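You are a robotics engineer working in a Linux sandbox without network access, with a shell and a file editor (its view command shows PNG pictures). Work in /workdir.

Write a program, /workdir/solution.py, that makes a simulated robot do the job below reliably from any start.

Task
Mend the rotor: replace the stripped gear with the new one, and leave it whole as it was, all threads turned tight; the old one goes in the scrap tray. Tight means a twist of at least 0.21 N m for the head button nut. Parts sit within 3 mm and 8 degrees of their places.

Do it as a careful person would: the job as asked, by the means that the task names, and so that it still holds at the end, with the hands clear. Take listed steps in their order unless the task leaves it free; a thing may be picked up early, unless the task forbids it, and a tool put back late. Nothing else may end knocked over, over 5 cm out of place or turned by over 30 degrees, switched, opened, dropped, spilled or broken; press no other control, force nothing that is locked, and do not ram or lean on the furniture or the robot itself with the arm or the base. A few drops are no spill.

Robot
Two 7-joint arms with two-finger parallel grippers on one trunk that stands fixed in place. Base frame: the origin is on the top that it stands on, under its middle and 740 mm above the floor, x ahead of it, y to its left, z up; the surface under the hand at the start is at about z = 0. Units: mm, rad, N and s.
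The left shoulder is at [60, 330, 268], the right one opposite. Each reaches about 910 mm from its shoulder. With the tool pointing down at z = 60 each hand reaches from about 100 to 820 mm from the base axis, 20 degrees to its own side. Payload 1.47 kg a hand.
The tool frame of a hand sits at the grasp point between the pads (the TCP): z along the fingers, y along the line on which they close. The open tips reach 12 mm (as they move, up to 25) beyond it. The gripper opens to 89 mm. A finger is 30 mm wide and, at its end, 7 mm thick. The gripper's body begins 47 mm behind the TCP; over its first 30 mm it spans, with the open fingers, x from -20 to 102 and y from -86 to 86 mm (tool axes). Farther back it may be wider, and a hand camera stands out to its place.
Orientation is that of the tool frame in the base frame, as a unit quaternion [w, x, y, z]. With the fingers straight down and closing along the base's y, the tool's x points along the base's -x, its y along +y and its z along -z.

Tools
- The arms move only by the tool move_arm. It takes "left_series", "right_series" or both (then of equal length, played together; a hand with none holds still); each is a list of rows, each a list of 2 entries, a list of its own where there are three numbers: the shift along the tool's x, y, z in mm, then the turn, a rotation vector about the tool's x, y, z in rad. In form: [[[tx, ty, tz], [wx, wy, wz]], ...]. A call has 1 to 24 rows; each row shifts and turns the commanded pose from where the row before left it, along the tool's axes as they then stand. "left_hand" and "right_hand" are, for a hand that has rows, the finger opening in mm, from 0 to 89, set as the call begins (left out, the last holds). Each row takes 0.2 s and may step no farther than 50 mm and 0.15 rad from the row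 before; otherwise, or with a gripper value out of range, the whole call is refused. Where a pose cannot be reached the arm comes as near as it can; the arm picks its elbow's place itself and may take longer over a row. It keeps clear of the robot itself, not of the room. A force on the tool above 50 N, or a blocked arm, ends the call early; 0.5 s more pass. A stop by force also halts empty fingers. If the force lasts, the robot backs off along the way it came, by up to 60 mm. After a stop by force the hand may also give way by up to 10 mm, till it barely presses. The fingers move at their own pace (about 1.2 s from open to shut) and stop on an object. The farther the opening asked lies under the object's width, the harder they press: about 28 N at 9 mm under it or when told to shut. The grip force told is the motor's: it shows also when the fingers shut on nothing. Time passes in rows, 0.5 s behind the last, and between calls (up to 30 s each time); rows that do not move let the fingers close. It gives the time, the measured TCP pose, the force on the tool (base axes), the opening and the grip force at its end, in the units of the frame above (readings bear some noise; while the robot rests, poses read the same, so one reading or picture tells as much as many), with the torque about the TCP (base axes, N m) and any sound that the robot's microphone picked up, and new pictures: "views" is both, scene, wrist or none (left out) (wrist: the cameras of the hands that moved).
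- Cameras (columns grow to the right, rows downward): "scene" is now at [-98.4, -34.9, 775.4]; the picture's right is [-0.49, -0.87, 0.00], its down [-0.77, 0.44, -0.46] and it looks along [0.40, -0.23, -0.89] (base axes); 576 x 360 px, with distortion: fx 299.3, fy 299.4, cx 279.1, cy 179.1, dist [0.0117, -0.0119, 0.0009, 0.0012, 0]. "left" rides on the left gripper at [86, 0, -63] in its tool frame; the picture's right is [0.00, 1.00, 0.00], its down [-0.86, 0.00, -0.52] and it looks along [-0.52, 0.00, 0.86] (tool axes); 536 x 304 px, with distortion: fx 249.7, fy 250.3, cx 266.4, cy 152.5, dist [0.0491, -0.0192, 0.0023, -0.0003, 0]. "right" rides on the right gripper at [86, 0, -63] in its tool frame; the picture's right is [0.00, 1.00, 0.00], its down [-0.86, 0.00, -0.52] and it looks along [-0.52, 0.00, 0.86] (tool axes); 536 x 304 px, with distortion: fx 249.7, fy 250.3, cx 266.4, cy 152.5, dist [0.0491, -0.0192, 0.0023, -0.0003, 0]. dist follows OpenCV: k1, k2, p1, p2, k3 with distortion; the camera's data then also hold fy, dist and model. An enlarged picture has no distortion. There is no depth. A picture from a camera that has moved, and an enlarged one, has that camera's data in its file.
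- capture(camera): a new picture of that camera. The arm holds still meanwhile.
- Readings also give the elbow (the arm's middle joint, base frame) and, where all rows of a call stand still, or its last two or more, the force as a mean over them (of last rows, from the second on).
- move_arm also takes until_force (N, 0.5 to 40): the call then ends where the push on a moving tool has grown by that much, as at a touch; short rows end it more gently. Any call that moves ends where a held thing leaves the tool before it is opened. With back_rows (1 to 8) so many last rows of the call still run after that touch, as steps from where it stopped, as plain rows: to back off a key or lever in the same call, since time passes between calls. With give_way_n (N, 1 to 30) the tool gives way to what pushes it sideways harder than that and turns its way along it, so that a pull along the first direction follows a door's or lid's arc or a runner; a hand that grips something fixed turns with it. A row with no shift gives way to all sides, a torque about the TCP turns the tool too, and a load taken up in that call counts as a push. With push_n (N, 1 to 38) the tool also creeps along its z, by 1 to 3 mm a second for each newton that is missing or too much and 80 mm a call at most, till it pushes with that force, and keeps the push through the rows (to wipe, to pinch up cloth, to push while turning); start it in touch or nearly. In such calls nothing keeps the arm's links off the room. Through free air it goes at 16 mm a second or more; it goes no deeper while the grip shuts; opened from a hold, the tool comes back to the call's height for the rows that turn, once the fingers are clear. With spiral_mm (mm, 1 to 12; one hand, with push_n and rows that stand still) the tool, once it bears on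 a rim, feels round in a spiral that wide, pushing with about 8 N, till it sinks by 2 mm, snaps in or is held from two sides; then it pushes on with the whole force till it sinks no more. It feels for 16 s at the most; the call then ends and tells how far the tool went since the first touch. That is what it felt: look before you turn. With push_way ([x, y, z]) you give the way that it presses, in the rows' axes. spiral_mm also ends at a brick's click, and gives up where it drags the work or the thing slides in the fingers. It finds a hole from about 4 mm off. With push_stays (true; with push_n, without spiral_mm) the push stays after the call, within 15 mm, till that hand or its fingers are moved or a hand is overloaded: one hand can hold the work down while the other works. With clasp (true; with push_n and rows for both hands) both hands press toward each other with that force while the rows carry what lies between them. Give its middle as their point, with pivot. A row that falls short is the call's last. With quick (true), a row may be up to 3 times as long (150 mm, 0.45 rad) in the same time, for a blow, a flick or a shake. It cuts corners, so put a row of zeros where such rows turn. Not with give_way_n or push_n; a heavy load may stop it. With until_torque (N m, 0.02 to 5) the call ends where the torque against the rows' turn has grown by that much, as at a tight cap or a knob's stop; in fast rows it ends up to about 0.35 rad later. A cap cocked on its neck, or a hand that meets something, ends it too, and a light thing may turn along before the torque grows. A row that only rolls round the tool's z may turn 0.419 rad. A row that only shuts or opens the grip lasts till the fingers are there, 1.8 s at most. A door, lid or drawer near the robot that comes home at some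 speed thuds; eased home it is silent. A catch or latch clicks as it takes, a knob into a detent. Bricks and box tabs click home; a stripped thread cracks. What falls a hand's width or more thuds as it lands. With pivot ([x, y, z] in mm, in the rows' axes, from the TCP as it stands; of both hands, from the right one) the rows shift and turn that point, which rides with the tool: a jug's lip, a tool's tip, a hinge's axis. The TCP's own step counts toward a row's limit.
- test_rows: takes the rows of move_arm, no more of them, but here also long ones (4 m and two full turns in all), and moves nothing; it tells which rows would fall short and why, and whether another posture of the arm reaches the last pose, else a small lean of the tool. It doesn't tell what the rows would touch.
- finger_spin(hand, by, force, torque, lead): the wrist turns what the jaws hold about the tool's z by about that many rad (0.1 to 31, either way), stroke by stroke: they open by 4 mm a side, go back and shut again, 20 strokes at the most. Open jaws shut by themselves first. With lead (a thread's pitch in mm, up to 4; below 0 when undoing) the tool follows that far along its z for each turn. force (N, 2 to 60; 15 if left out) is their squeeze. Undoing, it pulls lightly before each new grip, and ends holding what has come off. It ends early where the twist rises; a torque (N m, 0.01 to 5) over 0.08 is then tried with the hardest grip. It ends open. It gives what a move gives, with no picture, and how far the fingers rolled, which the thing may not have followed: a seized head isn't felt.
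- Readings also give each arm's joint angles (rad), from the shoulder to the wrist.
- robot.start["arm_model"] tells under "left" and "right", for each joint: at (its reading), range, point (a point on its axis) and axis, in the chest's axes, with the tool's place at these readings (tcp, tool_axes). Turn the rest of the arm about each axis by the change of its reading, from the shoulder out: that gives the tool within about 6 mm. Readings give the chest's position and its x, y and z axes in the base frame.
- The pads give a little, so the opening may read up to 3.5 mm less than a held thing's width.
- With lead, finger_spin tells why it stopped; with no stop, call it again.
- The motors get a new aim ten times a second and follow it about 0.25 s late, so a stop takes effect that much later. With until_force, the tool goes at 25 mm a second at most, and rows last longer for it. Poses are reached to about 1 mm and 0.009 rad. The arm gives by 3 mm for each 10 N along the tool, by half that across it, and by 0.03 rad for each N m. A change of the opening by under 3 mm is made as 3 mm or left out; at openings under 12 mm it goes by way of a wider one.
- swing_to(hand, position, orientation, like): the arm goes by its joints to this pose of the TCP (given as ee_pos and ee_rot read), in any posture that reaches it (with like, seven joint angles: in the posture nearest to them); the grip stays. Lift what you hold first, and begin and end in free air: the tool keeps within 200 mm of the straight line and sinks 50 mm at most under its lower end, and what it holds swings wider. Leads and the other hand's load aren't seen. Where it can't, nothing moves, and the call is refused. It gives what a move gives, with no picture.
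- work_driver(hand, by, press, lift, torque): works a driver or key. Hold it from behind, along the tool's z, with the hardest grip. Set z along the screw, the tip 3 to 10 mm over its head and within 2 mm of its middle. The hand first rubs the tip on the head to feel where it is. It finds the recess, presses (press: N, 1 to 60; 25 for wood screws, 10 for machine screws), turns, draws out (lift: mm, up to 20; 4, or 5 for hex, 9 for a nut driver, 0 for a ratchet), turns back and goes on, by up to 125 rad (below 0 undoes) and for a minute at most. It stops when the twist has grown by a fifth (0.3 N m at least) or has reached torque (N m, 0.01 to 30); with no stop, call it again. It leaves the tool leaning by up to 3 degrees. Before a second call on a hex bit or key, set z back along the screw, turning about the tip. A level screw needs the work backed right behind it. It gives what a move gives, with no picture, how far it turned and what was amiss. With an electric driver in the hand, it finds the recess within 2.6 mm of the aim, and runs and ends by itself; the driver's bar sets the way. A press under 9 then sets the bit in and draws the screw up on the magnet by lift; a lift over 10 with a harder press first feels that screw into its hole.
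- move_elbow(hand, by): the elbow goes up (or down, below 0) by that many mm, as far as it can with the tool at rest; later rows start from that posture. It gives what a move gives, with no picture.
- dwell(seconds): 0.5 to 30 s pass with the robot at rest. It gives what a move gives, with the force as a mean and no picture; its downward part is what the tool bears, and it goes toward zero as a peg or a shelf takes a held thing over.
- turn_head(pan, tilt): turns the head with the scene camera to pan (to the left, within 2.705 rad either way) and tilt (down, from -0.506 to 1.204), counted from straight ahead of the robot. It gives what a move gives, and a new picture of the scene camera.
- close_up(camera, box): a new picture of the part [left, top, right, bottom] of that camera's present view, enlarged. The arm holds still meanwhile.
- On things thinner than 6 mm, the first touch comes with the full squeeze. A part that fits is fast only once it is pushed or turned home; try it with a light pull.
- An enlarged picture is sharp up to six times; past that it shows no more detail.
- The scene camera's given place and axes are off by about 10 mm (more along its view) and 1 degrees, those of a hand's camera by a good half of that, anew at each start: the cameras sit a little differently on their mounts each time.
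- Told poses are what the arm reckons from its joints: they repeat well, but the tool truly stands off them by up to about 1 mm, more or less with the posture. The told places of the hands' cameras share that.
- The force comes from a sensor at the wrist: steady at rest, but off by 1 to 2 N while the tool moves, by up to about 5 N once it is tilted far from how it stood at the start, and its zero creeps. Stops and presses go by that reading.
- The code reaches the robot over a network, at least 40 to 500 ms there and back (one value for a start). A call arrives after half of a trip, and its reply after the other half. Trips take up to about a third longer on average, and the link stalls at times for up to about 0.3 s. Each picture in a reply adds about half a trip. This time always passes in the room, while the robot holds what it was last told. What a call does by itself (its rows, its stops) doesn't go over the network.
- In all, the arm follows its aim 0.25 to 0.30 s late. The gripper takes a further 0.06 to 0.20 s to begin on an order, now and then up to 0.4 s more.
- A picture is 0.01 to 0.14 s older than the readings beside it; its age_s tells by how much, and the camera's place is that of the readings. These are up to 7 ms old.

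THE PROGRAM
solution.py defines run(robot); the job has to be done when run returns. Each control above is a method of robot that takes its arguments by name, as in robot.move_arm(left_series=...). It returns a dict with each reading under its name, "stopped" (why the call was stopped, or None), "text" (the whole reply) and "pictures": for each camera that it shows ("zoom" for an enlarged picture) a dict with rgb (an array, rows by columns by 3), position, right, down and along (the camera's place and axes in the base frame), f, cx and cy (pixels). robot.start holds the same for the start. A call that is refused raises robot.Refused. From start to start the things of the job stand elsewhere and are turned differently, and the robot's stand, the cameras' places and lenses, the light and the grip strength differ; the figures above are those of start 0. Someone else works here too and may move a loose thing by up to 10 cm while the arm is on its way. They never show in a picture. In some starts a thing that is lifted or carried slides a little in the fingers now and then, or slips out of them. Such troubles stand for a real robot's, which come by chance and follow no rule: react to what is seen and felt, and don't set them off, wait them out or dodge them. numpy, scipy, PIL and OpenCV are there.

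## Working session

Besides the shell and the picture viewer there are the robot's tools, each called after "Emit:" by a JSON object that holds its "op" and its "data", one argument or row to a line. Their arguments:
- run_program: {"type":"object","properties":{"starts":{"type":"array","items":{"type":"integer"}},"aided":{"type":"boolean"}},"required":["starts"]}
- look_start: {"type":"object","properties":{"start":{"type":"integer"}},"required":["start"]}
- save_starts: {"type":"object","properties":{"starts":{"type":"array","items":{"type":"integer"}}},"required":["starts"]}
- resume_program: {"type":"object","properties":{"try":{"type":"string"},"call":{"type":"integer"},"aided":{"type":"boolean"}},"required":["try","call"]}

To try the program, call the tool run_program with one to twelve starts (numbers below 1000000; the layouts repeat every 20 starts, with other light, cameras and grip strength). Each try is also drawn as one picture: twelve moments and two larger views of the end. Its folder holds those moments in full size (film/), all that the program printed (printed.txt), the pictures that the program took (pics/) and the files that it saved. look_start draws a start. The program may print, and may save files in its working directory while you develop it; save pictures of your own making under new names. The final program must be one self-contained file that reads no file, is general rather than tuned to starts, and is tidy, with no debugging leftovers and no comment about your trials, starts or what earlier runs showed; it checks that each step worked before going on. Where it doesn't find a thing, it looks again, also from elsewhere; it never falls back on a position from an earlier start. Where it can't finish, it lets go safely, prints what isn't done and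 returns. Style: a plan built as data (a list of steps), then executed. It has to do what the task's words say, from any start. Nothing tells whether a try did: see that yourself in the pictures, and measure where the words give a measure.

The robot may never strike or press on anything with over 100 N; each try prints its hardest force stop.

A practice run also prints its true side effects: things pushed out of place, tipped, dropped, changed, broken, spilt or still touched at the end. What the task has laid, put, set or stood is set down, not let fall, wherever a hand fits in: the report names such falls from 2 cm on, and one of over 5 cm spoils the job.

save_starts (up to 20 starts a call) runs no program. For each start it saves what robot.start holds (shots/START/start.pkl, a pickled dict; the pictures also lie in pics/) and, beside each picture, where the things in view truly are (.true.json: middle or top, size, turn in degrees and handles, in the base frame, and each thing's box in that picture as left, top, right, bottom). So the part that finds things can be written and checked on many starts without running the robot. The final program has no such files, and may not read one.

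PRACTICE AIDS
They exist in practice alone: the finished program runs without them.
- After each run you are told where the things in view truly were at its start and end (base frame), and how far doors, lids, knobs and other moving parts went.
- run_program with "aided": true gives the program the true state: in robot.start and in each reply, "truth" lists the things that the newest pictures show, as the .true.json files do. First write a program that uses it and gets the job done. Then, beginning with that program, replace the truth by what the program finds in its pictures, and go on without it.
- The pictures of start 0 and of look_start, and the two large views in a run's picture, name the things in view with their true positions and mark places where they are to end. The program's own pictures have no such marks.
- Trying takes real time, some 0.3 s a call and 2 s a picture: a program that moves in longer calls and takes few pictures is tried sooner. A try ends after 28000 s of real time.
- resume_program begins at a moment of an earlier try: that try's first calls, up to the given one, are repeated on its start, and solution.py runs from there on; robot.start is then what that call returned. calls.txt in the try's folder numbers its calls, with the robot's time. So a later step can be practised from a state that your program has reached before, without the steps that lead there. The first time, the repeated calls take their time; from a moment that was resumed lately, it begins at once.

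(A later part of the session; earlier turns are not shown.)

```bash
cd /workdir && ls && ls src dev && wc -l src/* && cat build.sh
```

```text
build.sh
dev
pics
runs
shots
solution.py
src
src_v1
src_v2
src_v3
start0
dev:
base.py
dims.py
e1.py
e2.py
e3.py
e4.py
e5.py
e6.py
e7.py
ed.py
exp.py
fixstart.py
hooks.py
lg.sh
mont.py
off.py
picio.py
qs.py
st4.py
vis.py
x_collar.py
x_hub.py
x_tip.py

src:
a_geom.py
b_shapes.py
c_vision.py
d_search.py
e_arm.py
f1_bench.py
f2_hands.py
f3_job.py
   94 src/a_geom.py
  125 src/b_shapes.py
  203 src/c_vision.py
  175 src/d_search.py
  201 src/e_arm.py
  229 src/f1_bench.py
  343 src/f2_hands.py
  249 src/f3_job.py
 1619 total
#!/bin/bash
cd /workdir; cat src/[a-f]*.py > solution.py
[ "$1" = dev ] && cat dev/hooks.py $2 >> solution.py
python3 -c "import ast;ast.parse(open('/workdir/solution.py').read())" && wc -l solution.py
```

```bash
cd /workdir && cat src/f1_bench.py
```

```text
# ---------------------------------------------------------------- what is where

LOOKOUTS = [(215, -130), (300, 120), (300, -420), (400, -130)]
FLOORS = np.arange(1, 50, 8)  # the levels at which a loose part is looked for
STACK = ["old gear", "collar", "bridge", "swashplate", "driver", "hub", "nut"]


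class Bench:
    """Where the things are, and the looks that find this out."""

    def __init__(self, robot):
        self.arm = Arm(robot, "right")
        self.eye = Eye(self.arm, self.load)
        self.stand = self.board = self.clutter = None
        self.stack = {name: frame(SEATS[name] * UP) for name in STACK}  # poses in the stand's frame
        self.loose = {}
        self.held = self.hold = None  # the part in the fingers and its pose in the tool frame

    def seat(self, name):
        return raised(self.stand, SEATS.get(name, 0))

    def carried(self):
        return self.arm.pose @ self.hold

    def rotor(self):
        return SHAPES["stand"] + [solid.moved(pose) for solid, pose in placed(self.stack)]

    def things(self, *without):
        things = {"stand": self.stand, **{name: self.stand @ pose for name, pose in self.stack.items()}, **self.loose}
        return {name: pose for name, pose in things.items() if name not in without}

    def load(self):
        return placed({self.held: self.carried()} if self.held else {})

    def in_view(self, *without):
        return placed(self.things(*without))

    def lookout(self, x, y):
        return self.eye.viewpoint(np.array([x, y, BOARD_TOP]), np.pi, 480, 1.4)

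    def keep_posture(self):
        if self.arm.wound_up():
            self.arm.rise()
            self.arm.unwind(self.lookout(*LOOKOUTS[0]))

    def overviews(self):
        """Pairs of pictures of the table, from one lookout after another."""
        for x, y in LOOKOUTS:
            self.keep_posture()
            self.arm.travel(self.lookout(x, y))
            yield [self.eye.take([(x + dx, y + side * dy, BOARD_TOP) for dx in (-130, 230) for dy in (-80, 420)])
                   for side in (-1, 1)]

    def look_at(self, point, turn, span, elevation):
        self.keep_posture()
        self.arm.travel(self.eye.viewpoint(point, self.arm.easy_heading(point) + turn, span, elevation))

    def rotor_views(self, stand, angles):
        """A picture of the whole rotor for each pair of a turn round it and an elevation."""
        pictures = []
        for turn, elevation in angles:
            self.look_at(stand[:3, 3] + 90 * UP, turn, 265, elevation)
            pictures.append(self.eye.take_shape(self.rotor() + SHAPES["stand"], stand, 8))
        return pictures

    def find_rotor(self, calibrate=False):
        """Find the stand's pose, and give the overview in which it was found."""
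        marker = next(name for name in ("hub", "bridge", "stand") if name in [*self.stack, "stand"])
        lift, solids, fine = SEATS.get(marker, 0), self.rotor(), (2, 2, 0.7, 0, 0, 0.03)
        for overview in self.overviews():
            if calibrate:
                self.eye.lens.balance(np.hstack([picture.rgb for picture in overview]))
            places = likely_places(SHAPES[marker], PERIODS[marker], [BOARD_TOP + lift], overview, [])
            places = [(score, turned(raised(pose, -lift), turn)) for score, pose in places for turn in (0, np.pi)]
            rough = best_of(solids, places, overview, [])
            if rough is None:
                continue
            rough = at_height(rough, BOARD_TOP)
            views = self.rotor_views(rough, ((-1.5, 1.03), (-0.5, 0.7), (0.2, 1.3), (1.5, 1.03)))
            rough, _ = fit(solids, rough, views, (10, 10, 0.7, 0, 0, 0.2), reach=14, calibrate=calibrate)
            fits = [fit(solids, turned(at_height(rough, BOARD_TOP), turn), views, fine, reach=3) for turn in (0, np.pi)]
            pose, agree = max(fits, key=lambda found: found[1])
            if agree > 0.45:
                pose, _ = fit(solids, at_height(pose, BOARD_TOP), views + overview, fine, reach=3, calibrate=calibrate)
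                self.stand = pose
                return overview
        raise Trouble("the rotor is nowhere to be seen")

    def rotor_in_place(self):
        """Check from where the hand is that the rotor has not been moved."""
        solids = self.rotor()
        picture = self.eye.take_shape(solids, self.stand, 8)
        pose, agree = fit(solids, self.stand, [picture], (3, 3, 0.5, 0, 0, 0.03), self.in_view("stand", *self.stack))
        return agree > 0.35 and distance(pose, self.stand) < 5

    def spot(self, name, pictures, levels=(BOARD_TOP,), near=None):
        """A thing's rough pose in the pictures, turned as like the remembered one as it can be; or None."""
        places = likely_places(SHAPES[name], PERIODS[name], levels, pictures, self.in_view(name), near)
        if name.endswith("side"):
            places += [(score, turned(pose, k * np.pi / 4)) for score, pose in places[:1] for k in range(1, 8)]
        pose = best_of(SHAPES[name], places, pictures, self.in_view(name, "tray") if near else [])
        if pose is None or name not in self.loose:
            return pose
        return turned_like(pose, self.loose[name], PERIODS[name])

    def search_for(self, name):
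        for pictures in self.overviews():
            pose = self.spot(name, pictures)
            if pose is not None:
                self.loose[name] = pose
                return
        raise Trouble(f"the {name} is nowhere to be seen")

    def look_round(self):
        """Note which loose things have been moved."""
        unseen = set(self.loose)
        for pictures in self.overviews():
            for name in sorted(unseen):
                pose = self.spot(name, pictures)
                if pose is not None:
                    unseen.remove(name)
                    if distance(pose, self.loose[name]) > 8:
                        self.loose[name] = pose
            if not unseen:
                return

    def floor_under(self, pose):
        """The height of what a thing at this place would stand on."""
        if "tray" in self.loose and np.abs(carry(inverse(self.loose["tray"]), pose[:3, 3]))[:2].max() < 66:
            return self.loose["tray"][2, 3] + TRAY_FLOOR
        return BOARD_TOP * (board_margin(self.board)[cells(pose[:3, 3])] > 0)

    def settled(self, name, pose, pictures):
        """The exact pose of a thing that may lie flat or lean; None if it does not fit."""
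        solids, others, turn = SHAPES[name], self.in_view(name, "tray"), 0.1 * (PERIODS[name] > 0)
        for _ in range(2):
            pose, agree = fit(solids, pose, pictures, (4, 4, 5, 0.15, 0.15, turn), others, reach=8)
        floor = BOARD_TOP if name == "tray" else self.floor_under(pose)
        flat = upright(*pose[:2, 3], floor, yaw_of(pose))
        flat, flat_agree = fit(solids, flat, pictures, (2, 2, 0.7, 0, 0, turn), others, reach=4)
        if flat_agree > agree - 0.2:
            pose, agree = at_height(flat, floor), flat_agree
        if agree < 0.42:
            return None
        return pin_turned(pose, pictures) if name == "swashplate" else pose

    def close_views(self, name, pose, turns, elevation=1.22):
        pictures = []
        for turn in turns:
            self.look_at(pose[:3, 3], turn, 325, elevation)
            pictures.append(self.eye.take_shape(SHAPES[name], pose, 30))
        return pictures

    def identify(self, name):
        """Look for a part that may have fallen, and note it under the name of the way it lies."""
        lies = [name, *LIES.get(name, [])]
        for lie in lies:
            self.loose.pop(lie, None)
        for overview, shape in ((overview, lie) for overview in self.overviews() for lie in lies):
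            rough = self.spot(shape, overview)
            if rough is None:
                continue
            pictures, found = self.close_views(name, rough, (-1.5, 0, 1.5), 1.05), []
            for lie in lies:
                guess = self.spot(lie, pictures, FLOORS, (rough[:3, 3], 50))
                for turn in () if guess is None else (0, np.pi) if lie.endswith("side") else (0,):
                    pose = self.settled(lie, turned(guess, turn), pictures)
                    if pose is not None:
                        found.append((support(SHAPES[lie], pose, pictures, self.in_view("tray")), lie, pose))
            if found:
                _, lie, self.loose[lie] = max(found, key=lambda entry: entry[0])
                return
        raise Trouble(f"the {name} is nowhere to be seen")

    def locate(self, name):
        """Bring a loose thing's pose up to date, looking at it from two sides."""
        for turns in ((-0.9, 0.9), (-0.9, 0.9), (-1.6, 0.1), (-0.1, 1.6)):
            known = self.loose[name]
            pictures = self.close_views(name, known, turns)
            pose = self.spot(name, pictures, FLOORS, (known[:3, 3], 70))
            if pose is None:
                self.search_for(name)
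                continue
            exact = self.settled(name, pose, pictures) if distance(pose, known) < 25 else None
            self.loose[name] = pose if exact is None else exact
            if exact is not None:
                return
        raise Trouble(f"the {name} cannot be made out")

    def still_there(self, name):
        picture = self.eye.take_shape(SHAPES[name], self.loose[name], 8)
        pose, agree = fit(SHAPES[name], self.loose[name], [picture], (3, 3, 1, 0, 0, 0.05), self.in_view(name, "tray"))
        return agree > 0.3 and distance(pose, self.loose[name]) < 5

    def find_on_mast(self, name):
        """Look for a part on the mast and note how it sits; true if it is there."""
        self.stack.pop(name, None)
        pictures = self.rotor_views(self.stand, ((-1.0, 1.1), (1.0, 1.1)))
        levels = self.stand[2, 3] + np.arange(SEATS[name], MAST_TOP + 6, 4)
        solids, others = SHAPES[name], self.in_view(name)
        places = likely_places(solids, PERIODS[name], levels, pictures, others, (self.stand[:3, 3], 6))
        guesses = [turned_like(pose, self.stand, PERIODS[name]) for _, pose in places] + [self.seat(name)]
        guesses = [upright(*self.stand[:2, 3], guess[2, 3], yaw_of(guess)) for guess in guesses]
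        slack = (0.7, 0.7, 3, 0, 0, 0.1 * (PERIODS[name] > 0))
        pose, agree = max((fit(solids, guess, pictures, slack, others) for guess in guesses), key=lambda found: found[1])
        if agree < 0.24:
            return False
        rise = pose[2, 3] - self.seat(name)[2, 3]
        pose = at_height(pose, self.seat(name)[2, 3] + rise * (rise > (0 if name == "nut" else 3)))
        if name == "swashplate":
            pose = next(found for found in (pin_turned(pose, pictures, 0.6), pose) if found is not None)
        self.loose.pop(name, None)
        self.stack[name] = upright(0, 0, pose[2, 3] - self.stand[2, 3], yaw_between(self.stand, pose))
        return True

    def on_its_seat(self, name, pose):
        period = 2 * np.pi if name == "swashplate" else PERIODS[name]
        return abs(pose[2, 3] - self.seat(name)[2, 3]) < 4 and abs(yaw_between(pose, self.stand, period)) < 0.12

    def sits_right(self, name):
        """Check from where the hand is that a part is on its seat."""
        pictures = [self.eye.take_shape(SHAPES[name], self.seat(name), 10)]
        slack = (0.4, 0.4, 3, 0, 0, 0.1 * (PERIODS[name] > 0))
        pose, agree = fit(SHAPES[name], self.seat(name), pictures, slack, self.in_view(name))
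        if name == "swashplate":
            pose = pin_turned(pose, pictures, 0.6)
        return pose is not None and agree > 0.3 and self.on_its_seat(name, pose)
```

```bash
cd /workdir && cat src/f2_hands.py
```

```text
# ---------------------------------------------------------------- handling

@dataclass
class Grasp:
    """A way to hold a part: its width there and the tool's pose in the part's frame, with angles in degrees.

    tips is the height of the finger tips over the part's foot. Only a proper grasp serves to mount the
    part or to tip it over; the others are for getting it out of a tight spot.
    """

    width: float
    tips: float
    heading: float = 0.0
    dip: float = 0.0
    lean: float = 0.0
    along: float = 0.0
    proper: bool = True

    @cached_property
    def tools(self):
        heading, dip, lean = np.radians((self.heading, self.dip, self.lean))
        tool = (frame((self.along, 0, self.tips), (lean, 0, 0)) @ pointing_down(heading, dip)
                @ frame((-9 * bool(dip), 0, -tip_reach(self.width))))
        return [tool, upright(0, 0, 0, np.pi) @ tool]


# The first grasp of each part is the usual one. Low parts are taken aslant, so that the mast passes
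# beside the gripper's body.
HUB_ENDS = [Grasp(width, 3, along=side * along, proper=False) for width, along in ((18, 33), (15.4, 63))
            for side in (-1, 1)]
GRASPS = {
    "nut": [Grasp(32, 4.5)],
    "hub": [Grasp(24, 3), Grasp(24, 3, along=10), Grasp(24, 3, along=-10), Grasp(24, 13.5), *HUB_ENDS],
    "driver": [Grasp(31, 2.5), Grasp(24, 2.5, 65, proper=False)],
    "swashplate": [Grasp(44, 6.5, -90), *[Grasp(15.4, 18.7, heading, proper=False) for heading in range(0, 180, 30)]],
    "bridge": [Grasp(30, 1.8, along=-35), Grasp(30, 1.8, along=-50),
               *[Grasp(30, 1.8, along=along, proper=False) for along in (28, 45)]],
    "collar": [Grasp(21, 4.8, -90, dip=32), Grasp(21, 3, proper=False)],
    "old gear": [Grasp(27.3, 13, -90, dip=32), Grasp(27.3, 11, proper=False)],
    "new gear": [Grasp(27.3, 13, -90, dip=32), Grasp(27.3, 11, proper=False)],
    "nut on its side": [Grasp(16, 11), Grasp(32, 11, 90, proper=False)],
    "nut on its back": [Grasp(32, 4.8, dip=32), Grasp(32, 4.5, proper=False)],
    "hub on its side": [Grasp(20, 12), *HUB_ENDS],
    "hub on its back": [*[Grasp(18, 6, lean=15, along=along) for along in (33, -33)], Grasp(24, 3, proper=False),
                        *HUB_ENDS],
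    "driver on its side": [Grasp(14, 11)],
    "driver on its back": [Grasp(31, 4.8, dip=32), Grasp(31, 2.5, proper=False), Grasp(24, 2.5, -65, proper=False)],
    "swashplate on its side": [Grasp(22, 16)],
    "swashplate on its back": [Grasp(44, 12, dip=32), Grasp(44, 12, proper=False)],
    "collar on its side": [Grasp(13.5, 10), Grasp(21, 6, 90, proper=False)],
}
for grasps in GRASPS.values():  # close by its shoulder, the hand only gets down aslant
    grasps += [replace(grasp, tips=grasp.tips + 2, dip=28, proper=False) for grasp in grasps if not grasp.dip]

# The turns, in degrees about a lying part's own axes, that tip it on toward standing upright.
TIPS = {lie: [(-50, 0, 0)] if lie.endswith("side") else [(0, 90, 0), (0, -90, 0)] for lie in sum(LIES.values(), [])}
TIPS["hub on its back"] = [(70, 0, 0), (-70, 0, 0)]
WIDE, NARROW, LOOSE = 14.0, 8.0, 4.0  # how much the open fingers have to spare
CARRYING = 28.0  # the length of a row with a part in the fingers
LOW = 52.0  # the height at which a carried part clears all the loose ones
ROUND = ("nut", "collar", "old gear", "new gear", "nut on its back", "swashplate on its back")


class Handler(Bench):
    """Takes parts up and puts them down."""

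    def __init__(self, robot):
        super().__init__(robot)
        self.grasp = None
        self.failed = []  # tool poses that were tried since the last grasp or release that went well

    def room(self, *without, more=()):
        return Room(placed(self.things(*without)) + list(more), self.board, self.clutter)

    def usual_tool(self, name):
        """The tool's pose in a part's frame, from the side that is easier on the wrist at the mast."""
        return min(GRASPS[name][0].tools, key=lambda tool: abs(self.arm.wrist(self.seat(name) @ tool)))

    def serves(self, name, grasp, tool):
        return grasp.proper and (name in TIPS or self.arm.strain(self.seat(name) @ tool) < 1)

    def ranked_grasps(self, name):
        """Ways to take a loose part, best first: its pose turned within its symmetry, grasp, tool pose, opening."""
        room = self.room(name, *["tray"] * (name == "old gear"))
        turns = np.arange(0, 6.2, PERIODS[name] or np.pi / 12) if name in ROUND else [0]
        floor = carry(self.loose[name], corners(SHAPES[name]))[:, 2].min()
        options = []
        for (rank, grasp), turn in product(enumerate(GRASPS[name]), turns):
            pose = turned(self.loose[name], turn)
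            for tool, spare in product(grasp.tools, (WIDE, NARROW)):
                hand = carry(pose @ tool, hand_points(grasp.width + spare))
                lift = max(floor + 1.3 - hand[:, 2].min(), 0)
                goal = raised(pose @ tool, lift)
                cost = (0.3 * rank + 0.6 * (spare == NARROW) + 0.5 * lift + 2 * (not self.serves(name, grasp, tool))
                        + 0.4 * self.arm.strain(goal) + 0.3 * abs(self.arm.wrist(goal))
                        + 0.5 * abs(self.arm.wrist(self.seat(name) @ tool))
                        + 4 * sum(alike(goal, other) for other in self.failed))
                if lift < 6:
                    merit = min(room.around(hand + lift * UP), 7) - cost
                    options.append((merit, pose, grasp, goal, grasp.width + spare))
        return [option[1:] for option in sorted(options, key=lambda option: -option[0])]

    def reaches(self, goal):
        return self.arm.manages(self.arm.above(self.arm.aim), self.arm.above(goal), raised(goal, 45), goal)

    def best_grasp(self, name):
        for pose, grasp, goal, opening in self.ranked_grasps(name)[:16]:
            if self.reaches(goal):
                return pose, grasp, goal, opening
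        raise Trouble(f"the {name} is out of reach")

    def free_spot(self, name):
        """A pose on the board where the held part and the hand have room, now and when it is fetched."""
        more = []
        if "new gear" in self.loose:
            more = [(block("plain", (62, 108), (-24, 24), (-95, -47)), self.ranked_grasps("new gear")[0][2])]
        room, margin, tool = self.room(more=more), board_margin(self.board), inverse(self.hold)
        uses = [(tool, self.grasp)]
        if not (name in TIPS and self.grasp.proper):
            uses.append((self.usual_tool(name), GRASPS[name][0]))
        hand = np.concatenate([carry(pose, hand_points(grasp.width + WIDE)) for pose, grasp in uses])
        hand[:, 2] = hand[:, 2].clip(2)
        spots = GRID[::3, ::3][margin[::3, ::3] > 20]
        spots = np.c_[spots, np.full(len(spots), BOARD_TOP)]
        own, other = (np.linalg.norm(spots[:, :2] - self.arm.shoulder * (1, side), axis=1) for side in (1, -1))
        usable = (room.around(spots[:, None] + 2 * UP) > 14) & (np.minimum(own, other) > ELBOW_ROOM)
        spots, crowding = spots[usable], 0.05 * (290 - own[usable]).clip(0)
        foot, options = foot_points(name), []
        for heading in np.pi + np.radians(np.arange(-90, 181, 15)):
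            way = upright(0, 0, 0, heading - heading_of(tool))
            feet = spots[:, None] + carry(way, foot)
            space = np.min([room.around(feet), margin[cells(feet)].min(1) + 6,
                            room.around(spots[:, None] + carry(way, hand))], axis=0)
            stretch = np.linalg.norm((spots + carry(way @ tool, (0, 0, -250)))[:, :2] - self.arm.shoulder, axis=1)
            merit = (np.minimum(space, 26 if name in TIPS else 18) + 0.01 * spots @ (1, 0.6, 0) - crowding
                     - 0.06 * (np.abs(stretch - 425) - 165).clip(0))
            for index in np.argsort(-merit)[:60]:
                pose = frame(spots[index]) @ way
                wrist = max(abs(self.arm.wrist(pose @ use)) for use, _ in uses)
                if space[index] > 5 and wrist < 1.8 and self.arm.strain(raised(pose @ tool, 55)) < 1:
                    options.append((merit[index] - 0.2 * wrist - 6 * (wrist > 1.4), pose))
        tried = [goal @ self.hold for goal in self.failed]
        for _, pose in sorted(options, key=lambda option: -option[0]):
            if len(tried) < 20 and all(distance(pose, other) > 40 or abs(yaw_between(pose, other)) > 0.4
                                       for other in tried):
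                if self.reaches(pose @ tool):
                    self.failed.append(pose @ tool)
                    return pose
                tried.append(pose)
        raise Trouble(f"there is no room for the {name}")

    def check_grip(self):
        if not self.arm.squeezing:
            raise Trouble(f"the {self.held} has slipped from the fingers")

    def check_hold(self):
        """See whether the part has slid or turned in the fingers, and allow for it; false if it is not made out."""
        self.check_grip()
        name, believed = self.held, self.carried()
        picture = self.eye.take_shape(SHAPES[name], believed, 8)
        picture.load = []
        pose, agree = fit(SHAPES[name], believed, [picture], (1, 1, 5, 0, 0, 0.1 * (name == "new gear")), reach=8)
        if name == "swashplate" and self.grasp.proper:
            pose = pin_turned(pose, [picture], 0.6)
        if pose is None or agree < 0.4:
            return False
        slide, turn = pose[2, 3] - believed[2, 3], yaw_between(believed, pose)
        self.hold = self.hold @ upright(0, 0, slide * (slide < -2), turn * (abs(turn) > 0.02))
        return True

    def carry_to(self, goal):
        """Carry the held part to a tool pose as low as it can pass, so that it would not fall far."""
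        self.arm.lift_elbow()
        room, lifts = self.room(), np.arange(0, 160, 8)
        points = np.concatenate([carry(self.hold, foot_points(self.held)), hand_points(self.arm.gap)])
        path = self.arm.line(self.arm.aim, at_height(goal, self.arm.aim[2, 3]), 20)
        path = [raised(tool, LOW - carry(tool, points)[:, 2].min()) for tool in path]
        path[1:-1] = map(self.arm.within_reach, path[1:-1])
        tight = [room.around(carry(tool, points) + (lifts[:, None, None] - 8) * UP) < 20 for tool in path]
        heights = maximum_filter1d([(lifts[blocked] + 8).max(initial=0) for blocked in tight], 3)
        heights = np.minimum(np.maximum.accumulate(heights), np.maximum.accumulate(heights[::-1])[::-1])
        path = [raised(tool, height) for tool, height in zip(path, heights)]
        self.arm.move(goal, CARRYING, [path[0], *map(self.arm.within_reach, path[1:-1]), path[-1]])

    def close_on(self, name, grasp, fixed=False):
        (self.arm.grip_fixed if fixed else self.arm.grip)(grasp.width - 11)
        if not self.arm.squeezing or abs(self.arm.gap - grasp.width + 0.5) > 3:
            raise Trouble(f"the fingers did not find the {name}")
        self.grasp = grasp

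    def let_go(self):
        self.arm.grip(self.grasp.width + WIDE - 2)
        self.held, self.failed = None, []

    def reach_down(self, name, goal):
        touched = self.arm.feel(goal, 5)
        if distance(self.arm.pose, goal) > (2.5 if touched else 4):
            raise Trouble(f"the fingers did not get down to the {name}")
        if touched:
            self.arm.go(raised(self.arm.aim, 1.5))

    def over_mast(self, name, tool, gap=None):
        """Go above a part's seat, with the rotor seen to be in its place."""
        if self.held:
            self.carry_to(at_height(self.seat(name) @ tool, CRUISE))
        else:
            self.arm.travel(at_height(self.seat(name) @ tool, CRUISE), gap)
        if not self.rotor_in_place():
            self.find_rotor()
            self.arm.travel(at_height(self.seat(name) @ tool, CRUISE), gap)

    def take_off(self, name):
        grasp, tool = GRASPS[name][0], self.usual_tool(name)
        self.over_mast(name, at_height(self.stack[name], 0) @ tool, gap=grasp.width + WIDE)
        self.reach_down(name, self.stand @ self.stack[name] @ tool)
        self.close_on(name, grasp, fixed=True)
        self.held, self.hold = name, inverse(self.arm.pose) @ self.stand @ self.stack.pop(name)
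        self.draw_off()

    def draw_off(self):
        """Lift the held part off the mast, easing it where it binds."""
        clear = self.arm.pose[2, 3] + self.stand[2, 3] + MAST_TOP + 10 - self.carried()[2, 3]
        for _ in range(8):
            bound = self.arm.pose[2, 3] < clear - 2 and self.arm.feel(at_height(self.arm.aim, clear), 9)
            if not bound:
                return
            self.arm.play([STILL] * 4, give_way_n=1)
            self.check_grip()
        raise Trouble(f"the {self.held} binds on the mast")

    def pick_up(self, name):
        self.locate(name)
        pose, grasp, goal, opening = self.best_grasp(name)
        self.failed.append(goal)
        across = goal[:3, 1]
        self.arm.travel(frame(45 * (UP - across[2] * across)) @ goal, opening)
        if not self.still_there(name):
            raise Trouble(f"the {name} is no longer where it was")
        self.reach_down(name, goal)
        if not self.still_there(name):
            raise Trouble(f"the {name} is no longer where it was")
        self.close_on(name, grasp)
        self.failed.clear()
        off = inverse(self.arm.pose) @ goal
        self.held, self.hold = name, frame(off[:3, 3] * (1, 0, 1), turn_of(off) * (0, 1, 0)) @ inverse(goal) @ pose
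        del self.loose[name]
        self.arm.move(raised(self.arm.aim, 20), step=10)

    def get_hold(self, name):
        if name in self.stack:
            self.take_off(name)
        elif name in self.loose:
            self.pick_up(name)

    def set_down(self, pose):
        """Lower the held part until it stands at the pose, and let go of it."""
        name = self.held
        self.carry_to(raised(pose @ inverse(self.hold), LOW - BOARD_TOP))
        doubt = 5 if self.check_hold() else 25
        goal = pose @ inverse(self.hold)
        touched = self.arm.feel(raised(goal, -5 - doubt), 2.5)
        self.check_grip()
        if not touched or self.arm.pose[2, 3] > goal[2, 3] + doubt:
            raise Trouble(f"the {name} did not come to stand where it should")
        self.loose[name] = upright(*self.carried()[:2, 3], pose[2, 3], yaw_of(self.carried()))
        self.let_go()
        self.arm.move(raised(self.arm.aim, 40), step=20)
        if not self.still_there(name):
            self.locate(name)

    def take_properly(self, name):
        """Take a part in a grasp that serves for what is to come, putting it down in between where need be."""
        for _ in range(4):
            if self.held:
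                self.set_down(self.free_spot(name))
            self.get_hold(name)
            if self.serves(name, self.grasp, inverse(self.hold)):
                return
        raise Trouble(f"there is no good grasp on the {name}")

    def tilt_hold(self):
        """Reckon the held part's foot to lie where it will be once the part is tipped past its balance."""
        name, tool = self.held, inverse(self.hold)
        tilt = min((frame(turn=np.radians(turn)) for turn in TIPS[name]), key=lambda tilt: (tilt @ tool)[2, 2])
        tilt = centred(SHAPES[name], tilt)
        lowest = carry(tilt @ tool, hand_points(self.grasp.width))[:, 2].min()
        self.hold = self.hold @ inverse(raised(tilt, max(-lowest, 0)))

    def leave(self):
        """Lower the held part onto a free spot and draw the fingers back, leaving it to settle by itself."""
        goal = self.free_spot(self.held) @ inverse(self.hold)
        self.carry_to(raised(goal, LOW - BOARD_TOP))
        self.arm.feel(raised(goal, -5), 3)
        self.arm.grip(self.grasp.width + LOOSE)
        self.held, self.failed = None, []
        self.arm.move(self.arm.aim @ frame((0, 0, -30)), step=4)

    def stand_up(self, name):
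        """Tip a part that has fallen over until it stands upright."""
        for _ in range(6):
            lies = [lie for lie in LIES.get(name, []) if lie in self.loose]
            if not lies:
                return
            self.take_properly(lies[0])
            self.tilt_hold()
            self.leave()
            self.identify(name)
        raise Trouble(f"the {name} does not come to stand upright")

    def above_seat(self):
        return self.carried()[2, 3] - self.seat(self.held)[2, 3]

    def slide_on(self, name, rest=0.0):
        """Thread the held part onto the mast until it bears, rest above its seat."""
        self.over_mast(name, inverse(self.hold))
        self.check_hold()
        self.arm.move(raised(self.seat(name), MAST_TOP + 10 - SEATS[name]) @ inverse(self.hold))
        wiggle = {"bridge": 0.02, "swashplate": 0.045, "hub": 0.045}.get(name, 0.0)
        for turn in (0, 0, 1, -1, 2, -2):
            if self.above_seat() < MAST_TOP - SEATS[name] + 5:
                line = turned(self.seat(name), turn * wiggle) @ inverse(self.hold)
                self.arm.feel(at_height(line, self.arm.pose[2, 3] + 4), 8)
            if self.sink(name, rest):
                return
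        raise Trouble(f"the {name} does not go down to its seat")

    def sink(self, name, rest):
        """Lower the held part on the mast, feeling round wherever it catches; true if it got all the way."""
        for _ in range(6):
            before = self.above_seat()
            touched = self.arm.feel(raised(self.arm.aim, -before - 5), 4)
            self.check_grip()
            if not touched:
                raise Trouble(f"the {name} missed the mast")
            if self.above_seat() > rest + 2.2:
                at_tip = SEATS[name] + self.above_seat() > MAST_TOP - 16
                self.arm.press([STILL] * 4, 4, spiral_mm=4 if at_tip else 2)
                self.check_grip()
            if self.above_seat() < rest + 2.2 or self.above_seat() > before - 1:
                break
        return self.above_seat() < rest + (4 if name == "nut" else 7)
```

```bash
cd /workdir && cat src/f3_job.py
```

```text
# ---------------------------------------------------------------- the job

PITCH = 0.8
STROKE = 4.0
LEAD = PITCH * STROKE / (2 * np.pi)
THREAD = 5.0  # how far above its seat the nut rests before it is turned
TIGHT = 0.21
TIGHTEN_TO = 0.30
TRIES = 6


class Job(Handler):
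    """The steps. Each can be begun again from wherever its part has got to."""

    def __init__(self, robot):
        super().__init__(robot)
        self.idle = Arm(robot, "left")

    def get_ready(self):
        idle, aside = self.idle, np.array([250.0, 540.0, 420.0])
        idle.move(at_height(idle.aim, max(idle.aim[2, 3], 400)))
        idle.move(frame(aside) @ pointing_down(idle.easy_heading(aside) + idle.wrist(idle.aim)))
        self.arm.unwind(self.lookout(*LOOKOUTS[0]))

    def survey(self):
        pictures = self.find_rotor(calibrate=True)
        for name in ("tray", "new gear"):
            pose = self.spot(name, pictures)
            if pose is None:
                self.search_for(name)
            else:
                self.loose[name] = pose
        board = SHAPES["board"]
        self.board = best_of(board, likely_places(board, np.pi, [0], pictures, []), pictures, self.in_view())
        if self.board is None:
            raise Trouble("the board is nowhere to be seen")
        self.clutter = clutter_in(pictures, self.board, self.things())

    def nut_tool(self, rise, wrist):
        """The tool's pose on the nut, rise above its seat, with the wrist turned so far."""
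        place = self.seat("nut")[:3, 3] + rise * UP
        return upright(*place, self.arm.easy_heading(place) + wrist) @ GRASPS["nut"][0].tools[0]

    def grip_nut(self, rise, wrist):
        """Take a fresh grip on the nut, coming down to it first if the hand is elsewhere."""
        grasp = GRASPS["nut"][0]
        if distance(self.arm.pose, self.nut_tool(rise, wrist)) > 12:
            self.over_mast("nut", inverse(self.seat("nut")) @ self.nut_tool(0, wrist), gap=grasp.width + WIDE)
            self.reach_down("nut", self.nut_tool(rise, wrist))
        else:
            self.arm.grip(grasp.width + 10)
            self.arm.roll(self.arm.wrist(self.arm.pose) - wrist)
            self.arm.move(self.nut_tool(rise, wrist))
        self.close_on("nut", grasp, fixed=True)

    def nut_lifts(self):
        return not self.arm.feel(raised(self.arm.aim, 6), 4)

    def nut_rise(self):
        return min(self.stack["nut"][2, 3] - SEATS["nut"], THREAD)

    def unscrew(self, name):
        if name not in self.stack:
            return
        for stroke in range(20):
            rise = min(self.nut_rise() + stroke * LEAD, THREAD)
            self.grip_nut(rise, -STROKE / 2)
            self.arm.roll(-STROKE, -LEAD)
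            if rise > 3 and self.nut_lifts() and self.arm.squeezing:
                self.held, self.hold = name, inverse(self.grasp.tools[0])
                del self.stack[name]
                return
        raise Trouble("the nut does not come off")

    def set_aside(self, name):
        self.get_hold(name)
        self.set_down(self.free_spot(name))

    def scrap(self, name):
        if not self.held:
            self.locate("tray")
        self.get_hold(name)
        room, tool = self.room("tray"), inverse(self.hold)
        hand = carry(tool, hand_points(self.grasp.width + WIDE))
        places = [turned(raised(self.loose["tray"], TRAY_FLOOR), turn) for turn in np.arange(24) * np.pi / 12]
        places = [pose for pose in places if self.arm.strain(pose @ tool) < 1]
        if not places:
            raise Trouble("the tray is out of reach")
        self.set_down(max(places, key=lambda pose: min(room.around(carry(pose, hand)), 20) - abs(self.arm.wrist(pose @ tool))))
        if not self.scrapped(name):
            raise Trouble(f"the {name} is not in the tray")

    def scrapped(self, name):
        self.locate("tray")
        self.locate(name)
        return distance(self.loose[name], self.loose["tray"]) < 25 and lean_of(self.loose[name]) < 0.1

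    def mount(self, name):
        self.take_properly(name)
        self.slide_on(name)
        if name == "new gear" and self.check_hold() and abs(yaw_between(self.carried(), self.stand)) > 0.04:
            self.arm.feel(raised(self.seat(name), self.above_seat() + 2) @ inverse(self.hold), 8)
            self.sink(name, 0)
        self.let_go()
        self.stack[name] = frame(SEATS[name] * UP)
        self.arm.move(raised(self.arm.aim, 20), step=10)
        self.arm.rise()
        if not self.sits_right(name):
            if not self.find_on_mast(name) or not self.on_its_seat(name, self.stand @ self.stack[name]):
                raise Trouble(f"the {name} does not sit right")

    def start_thread(self, name):
        """Set the nut on the mast and turn it until it holds."""
        if name in self.stack:
            self.unscrew(name)
        self.take_properly(name)
        self.hold = turned(self.hold, self.arm.wrist(self.seat(name) @ inverse(self.hold)) - STROKE / 2)
        self.slide_on(name, rest=THREAD)
        for _ in range(3):
            self.arm.press([(0, 0, 0, 0, 0, STROKE / 10)] * 10, 3, until_torque=0.15)
            self.check_grip()
            if not self.nut_lifts():
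                self.check_grip()
                self.held, self.stack[name] = None, frame((SEATS[name] + THREAD - LEAD) * UP)
                return
            self.arm.roll(self.arm.wrist(self.arm.pose) - STROKE / 2)
            self.sink(name, THREAD)
        raise Trouble("the nut does not catch its thread")

    def screw_down(self, name):
        if name not in self.stack:
            self.start_thread(name)
        for stroke in range(16):
            self.grip_nut(max(self.nut_rise() - stroke * LEAD, 0), STROKE / 2)
            if not self.arm.roll(STROKE, LEAD, until_torque=0.12):
                break
        self.let_go()
        self.arm.rise()
        if not self.find_on_mast(name):
            raise Trouble("the nut is not on the mast")
        if self.nut_rise() > 2:
            self.start_thread(name)
            raise Trouble("the nut did not run down its thread")

    def tighten(self, name):
        for wrist in (1.0, 1.25, 0.9):
            self.grip_nut(0, wrist)
            twists, most = [], 0.0
            while len(twists) < 40 and most < TIGHTEN_TO:
                self.arm.play([(0, 0, 0, 0, 0, 0.035), STILL, STILL])
                twists.append(self.arm.twist)
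                most = max(most, np.sum(twists[-4:]) / 4)
            if most > TIGHT + 0.04:
                self.let_go()
                self.arm.rise()
                print(f"The nut is tight at {most:.2f} N m.")
                return
        raise Trouble("the nut does not get tight")

    def inspect(self):
        views = self.rotor_views(self.stand, ((-0.5, 0.75), (0.7, 0.75)))
        if fit(self.rotor(), self.stand, views, (3, 3, 0.5, 0, 0, 0.03))[1] < 0.4:
            raise Trouble("the rotor does not look whole")
        if not self.scrapped("old gear"):
            self.scrap("old gear")

    def withdraw(self):
        self.arm.rise()
        self.arm.move(self.arm.within_reach(at_height(self.arm.aim, 330)), gap=89)

    def recover(self, name=None):
        """After trouble: get the hand clear, then find out afresh where things are."""
        self.arm.play([STILL] * 4)
        if self.held and not self.arm.squeezing:
            self.held = None
        if self.held and distance(self.carried(), at_height(self.stand, self.carried()[2, 3])) < 20:
            self.draw_off()
        elif self.arm.squeezing and not self.held:
            self.arm.grip(self.arm.gap + NARROW)
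        self.arm.rise(step=20)
        if self.board is None:
            return
        if self.held in TIPS:
            self.leave()
        if name and not self.held and not self.find_on_mast(name):
            self.identify(name)
        self.look_round()
        self.stand_up(name)

    def attempt(self, action, *parts):
        """Do a step, beginning it again after trouble; true if it got done."""
        for tries in range(TRIES):
            try:
                if tries:
                    self.recover(*parts)
                getattr(self, action)(*parts)
                return True
            except (Trouble, self.arm.robot.Refused) as trouble:
                print(f"{' '.join([action, *parts])}: {trouble}")
        return False

    def give_up(self):
        """Put down what is in the fingers and take the hand away."""
        try:
            if self.held:
                self.recover()
            if self.held:
                self.set_aside(self.held)
        except (Trouble, self.arm.robot.Refused):
            self.arm.feel(at_height(self.arm.aim, 20), 3)
        if self.arm.squeezing:
            self.arm.grip(self.arm.gap + NARROW)
        self.held = None
        self.attempt("withdraw")


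PLAN = [
    ("get_ready",),
    ("survey",),
    ("unscrew", "nut"),
    ("set_aside", "nut"),
    ("set_aside", "hub"),
    ("set_aside", "driver"),
    ("set_aside", "swashplate"),
    ("set_aside", "bridge"),
    ("set_aside", "collar"),
    ("scrap", "old gear"),
    ("mount", "new gear"),
    ("mount", "collar"),
    ("mount", "bridge"),
    ("mount", "swashplate"),
    ("mount", "driver"),
    ("mount", "hub"),
    ("start_thread", "nut"),
    ("screw_down", "nut"),
    ("tighten", "nut"),
    ("inspect",),
    ("withdraw",),
]


def run(robot):
    job = Job(robot)
    for number, step in enumerate(PLAN):
        if not job.attempt(*step):
            job.give_up()
            print("Not done: " + "; ".join(" ".join(step) for step in PLAN[number:-1]) + ".")
            return
    print("The rotor is mended.")
```

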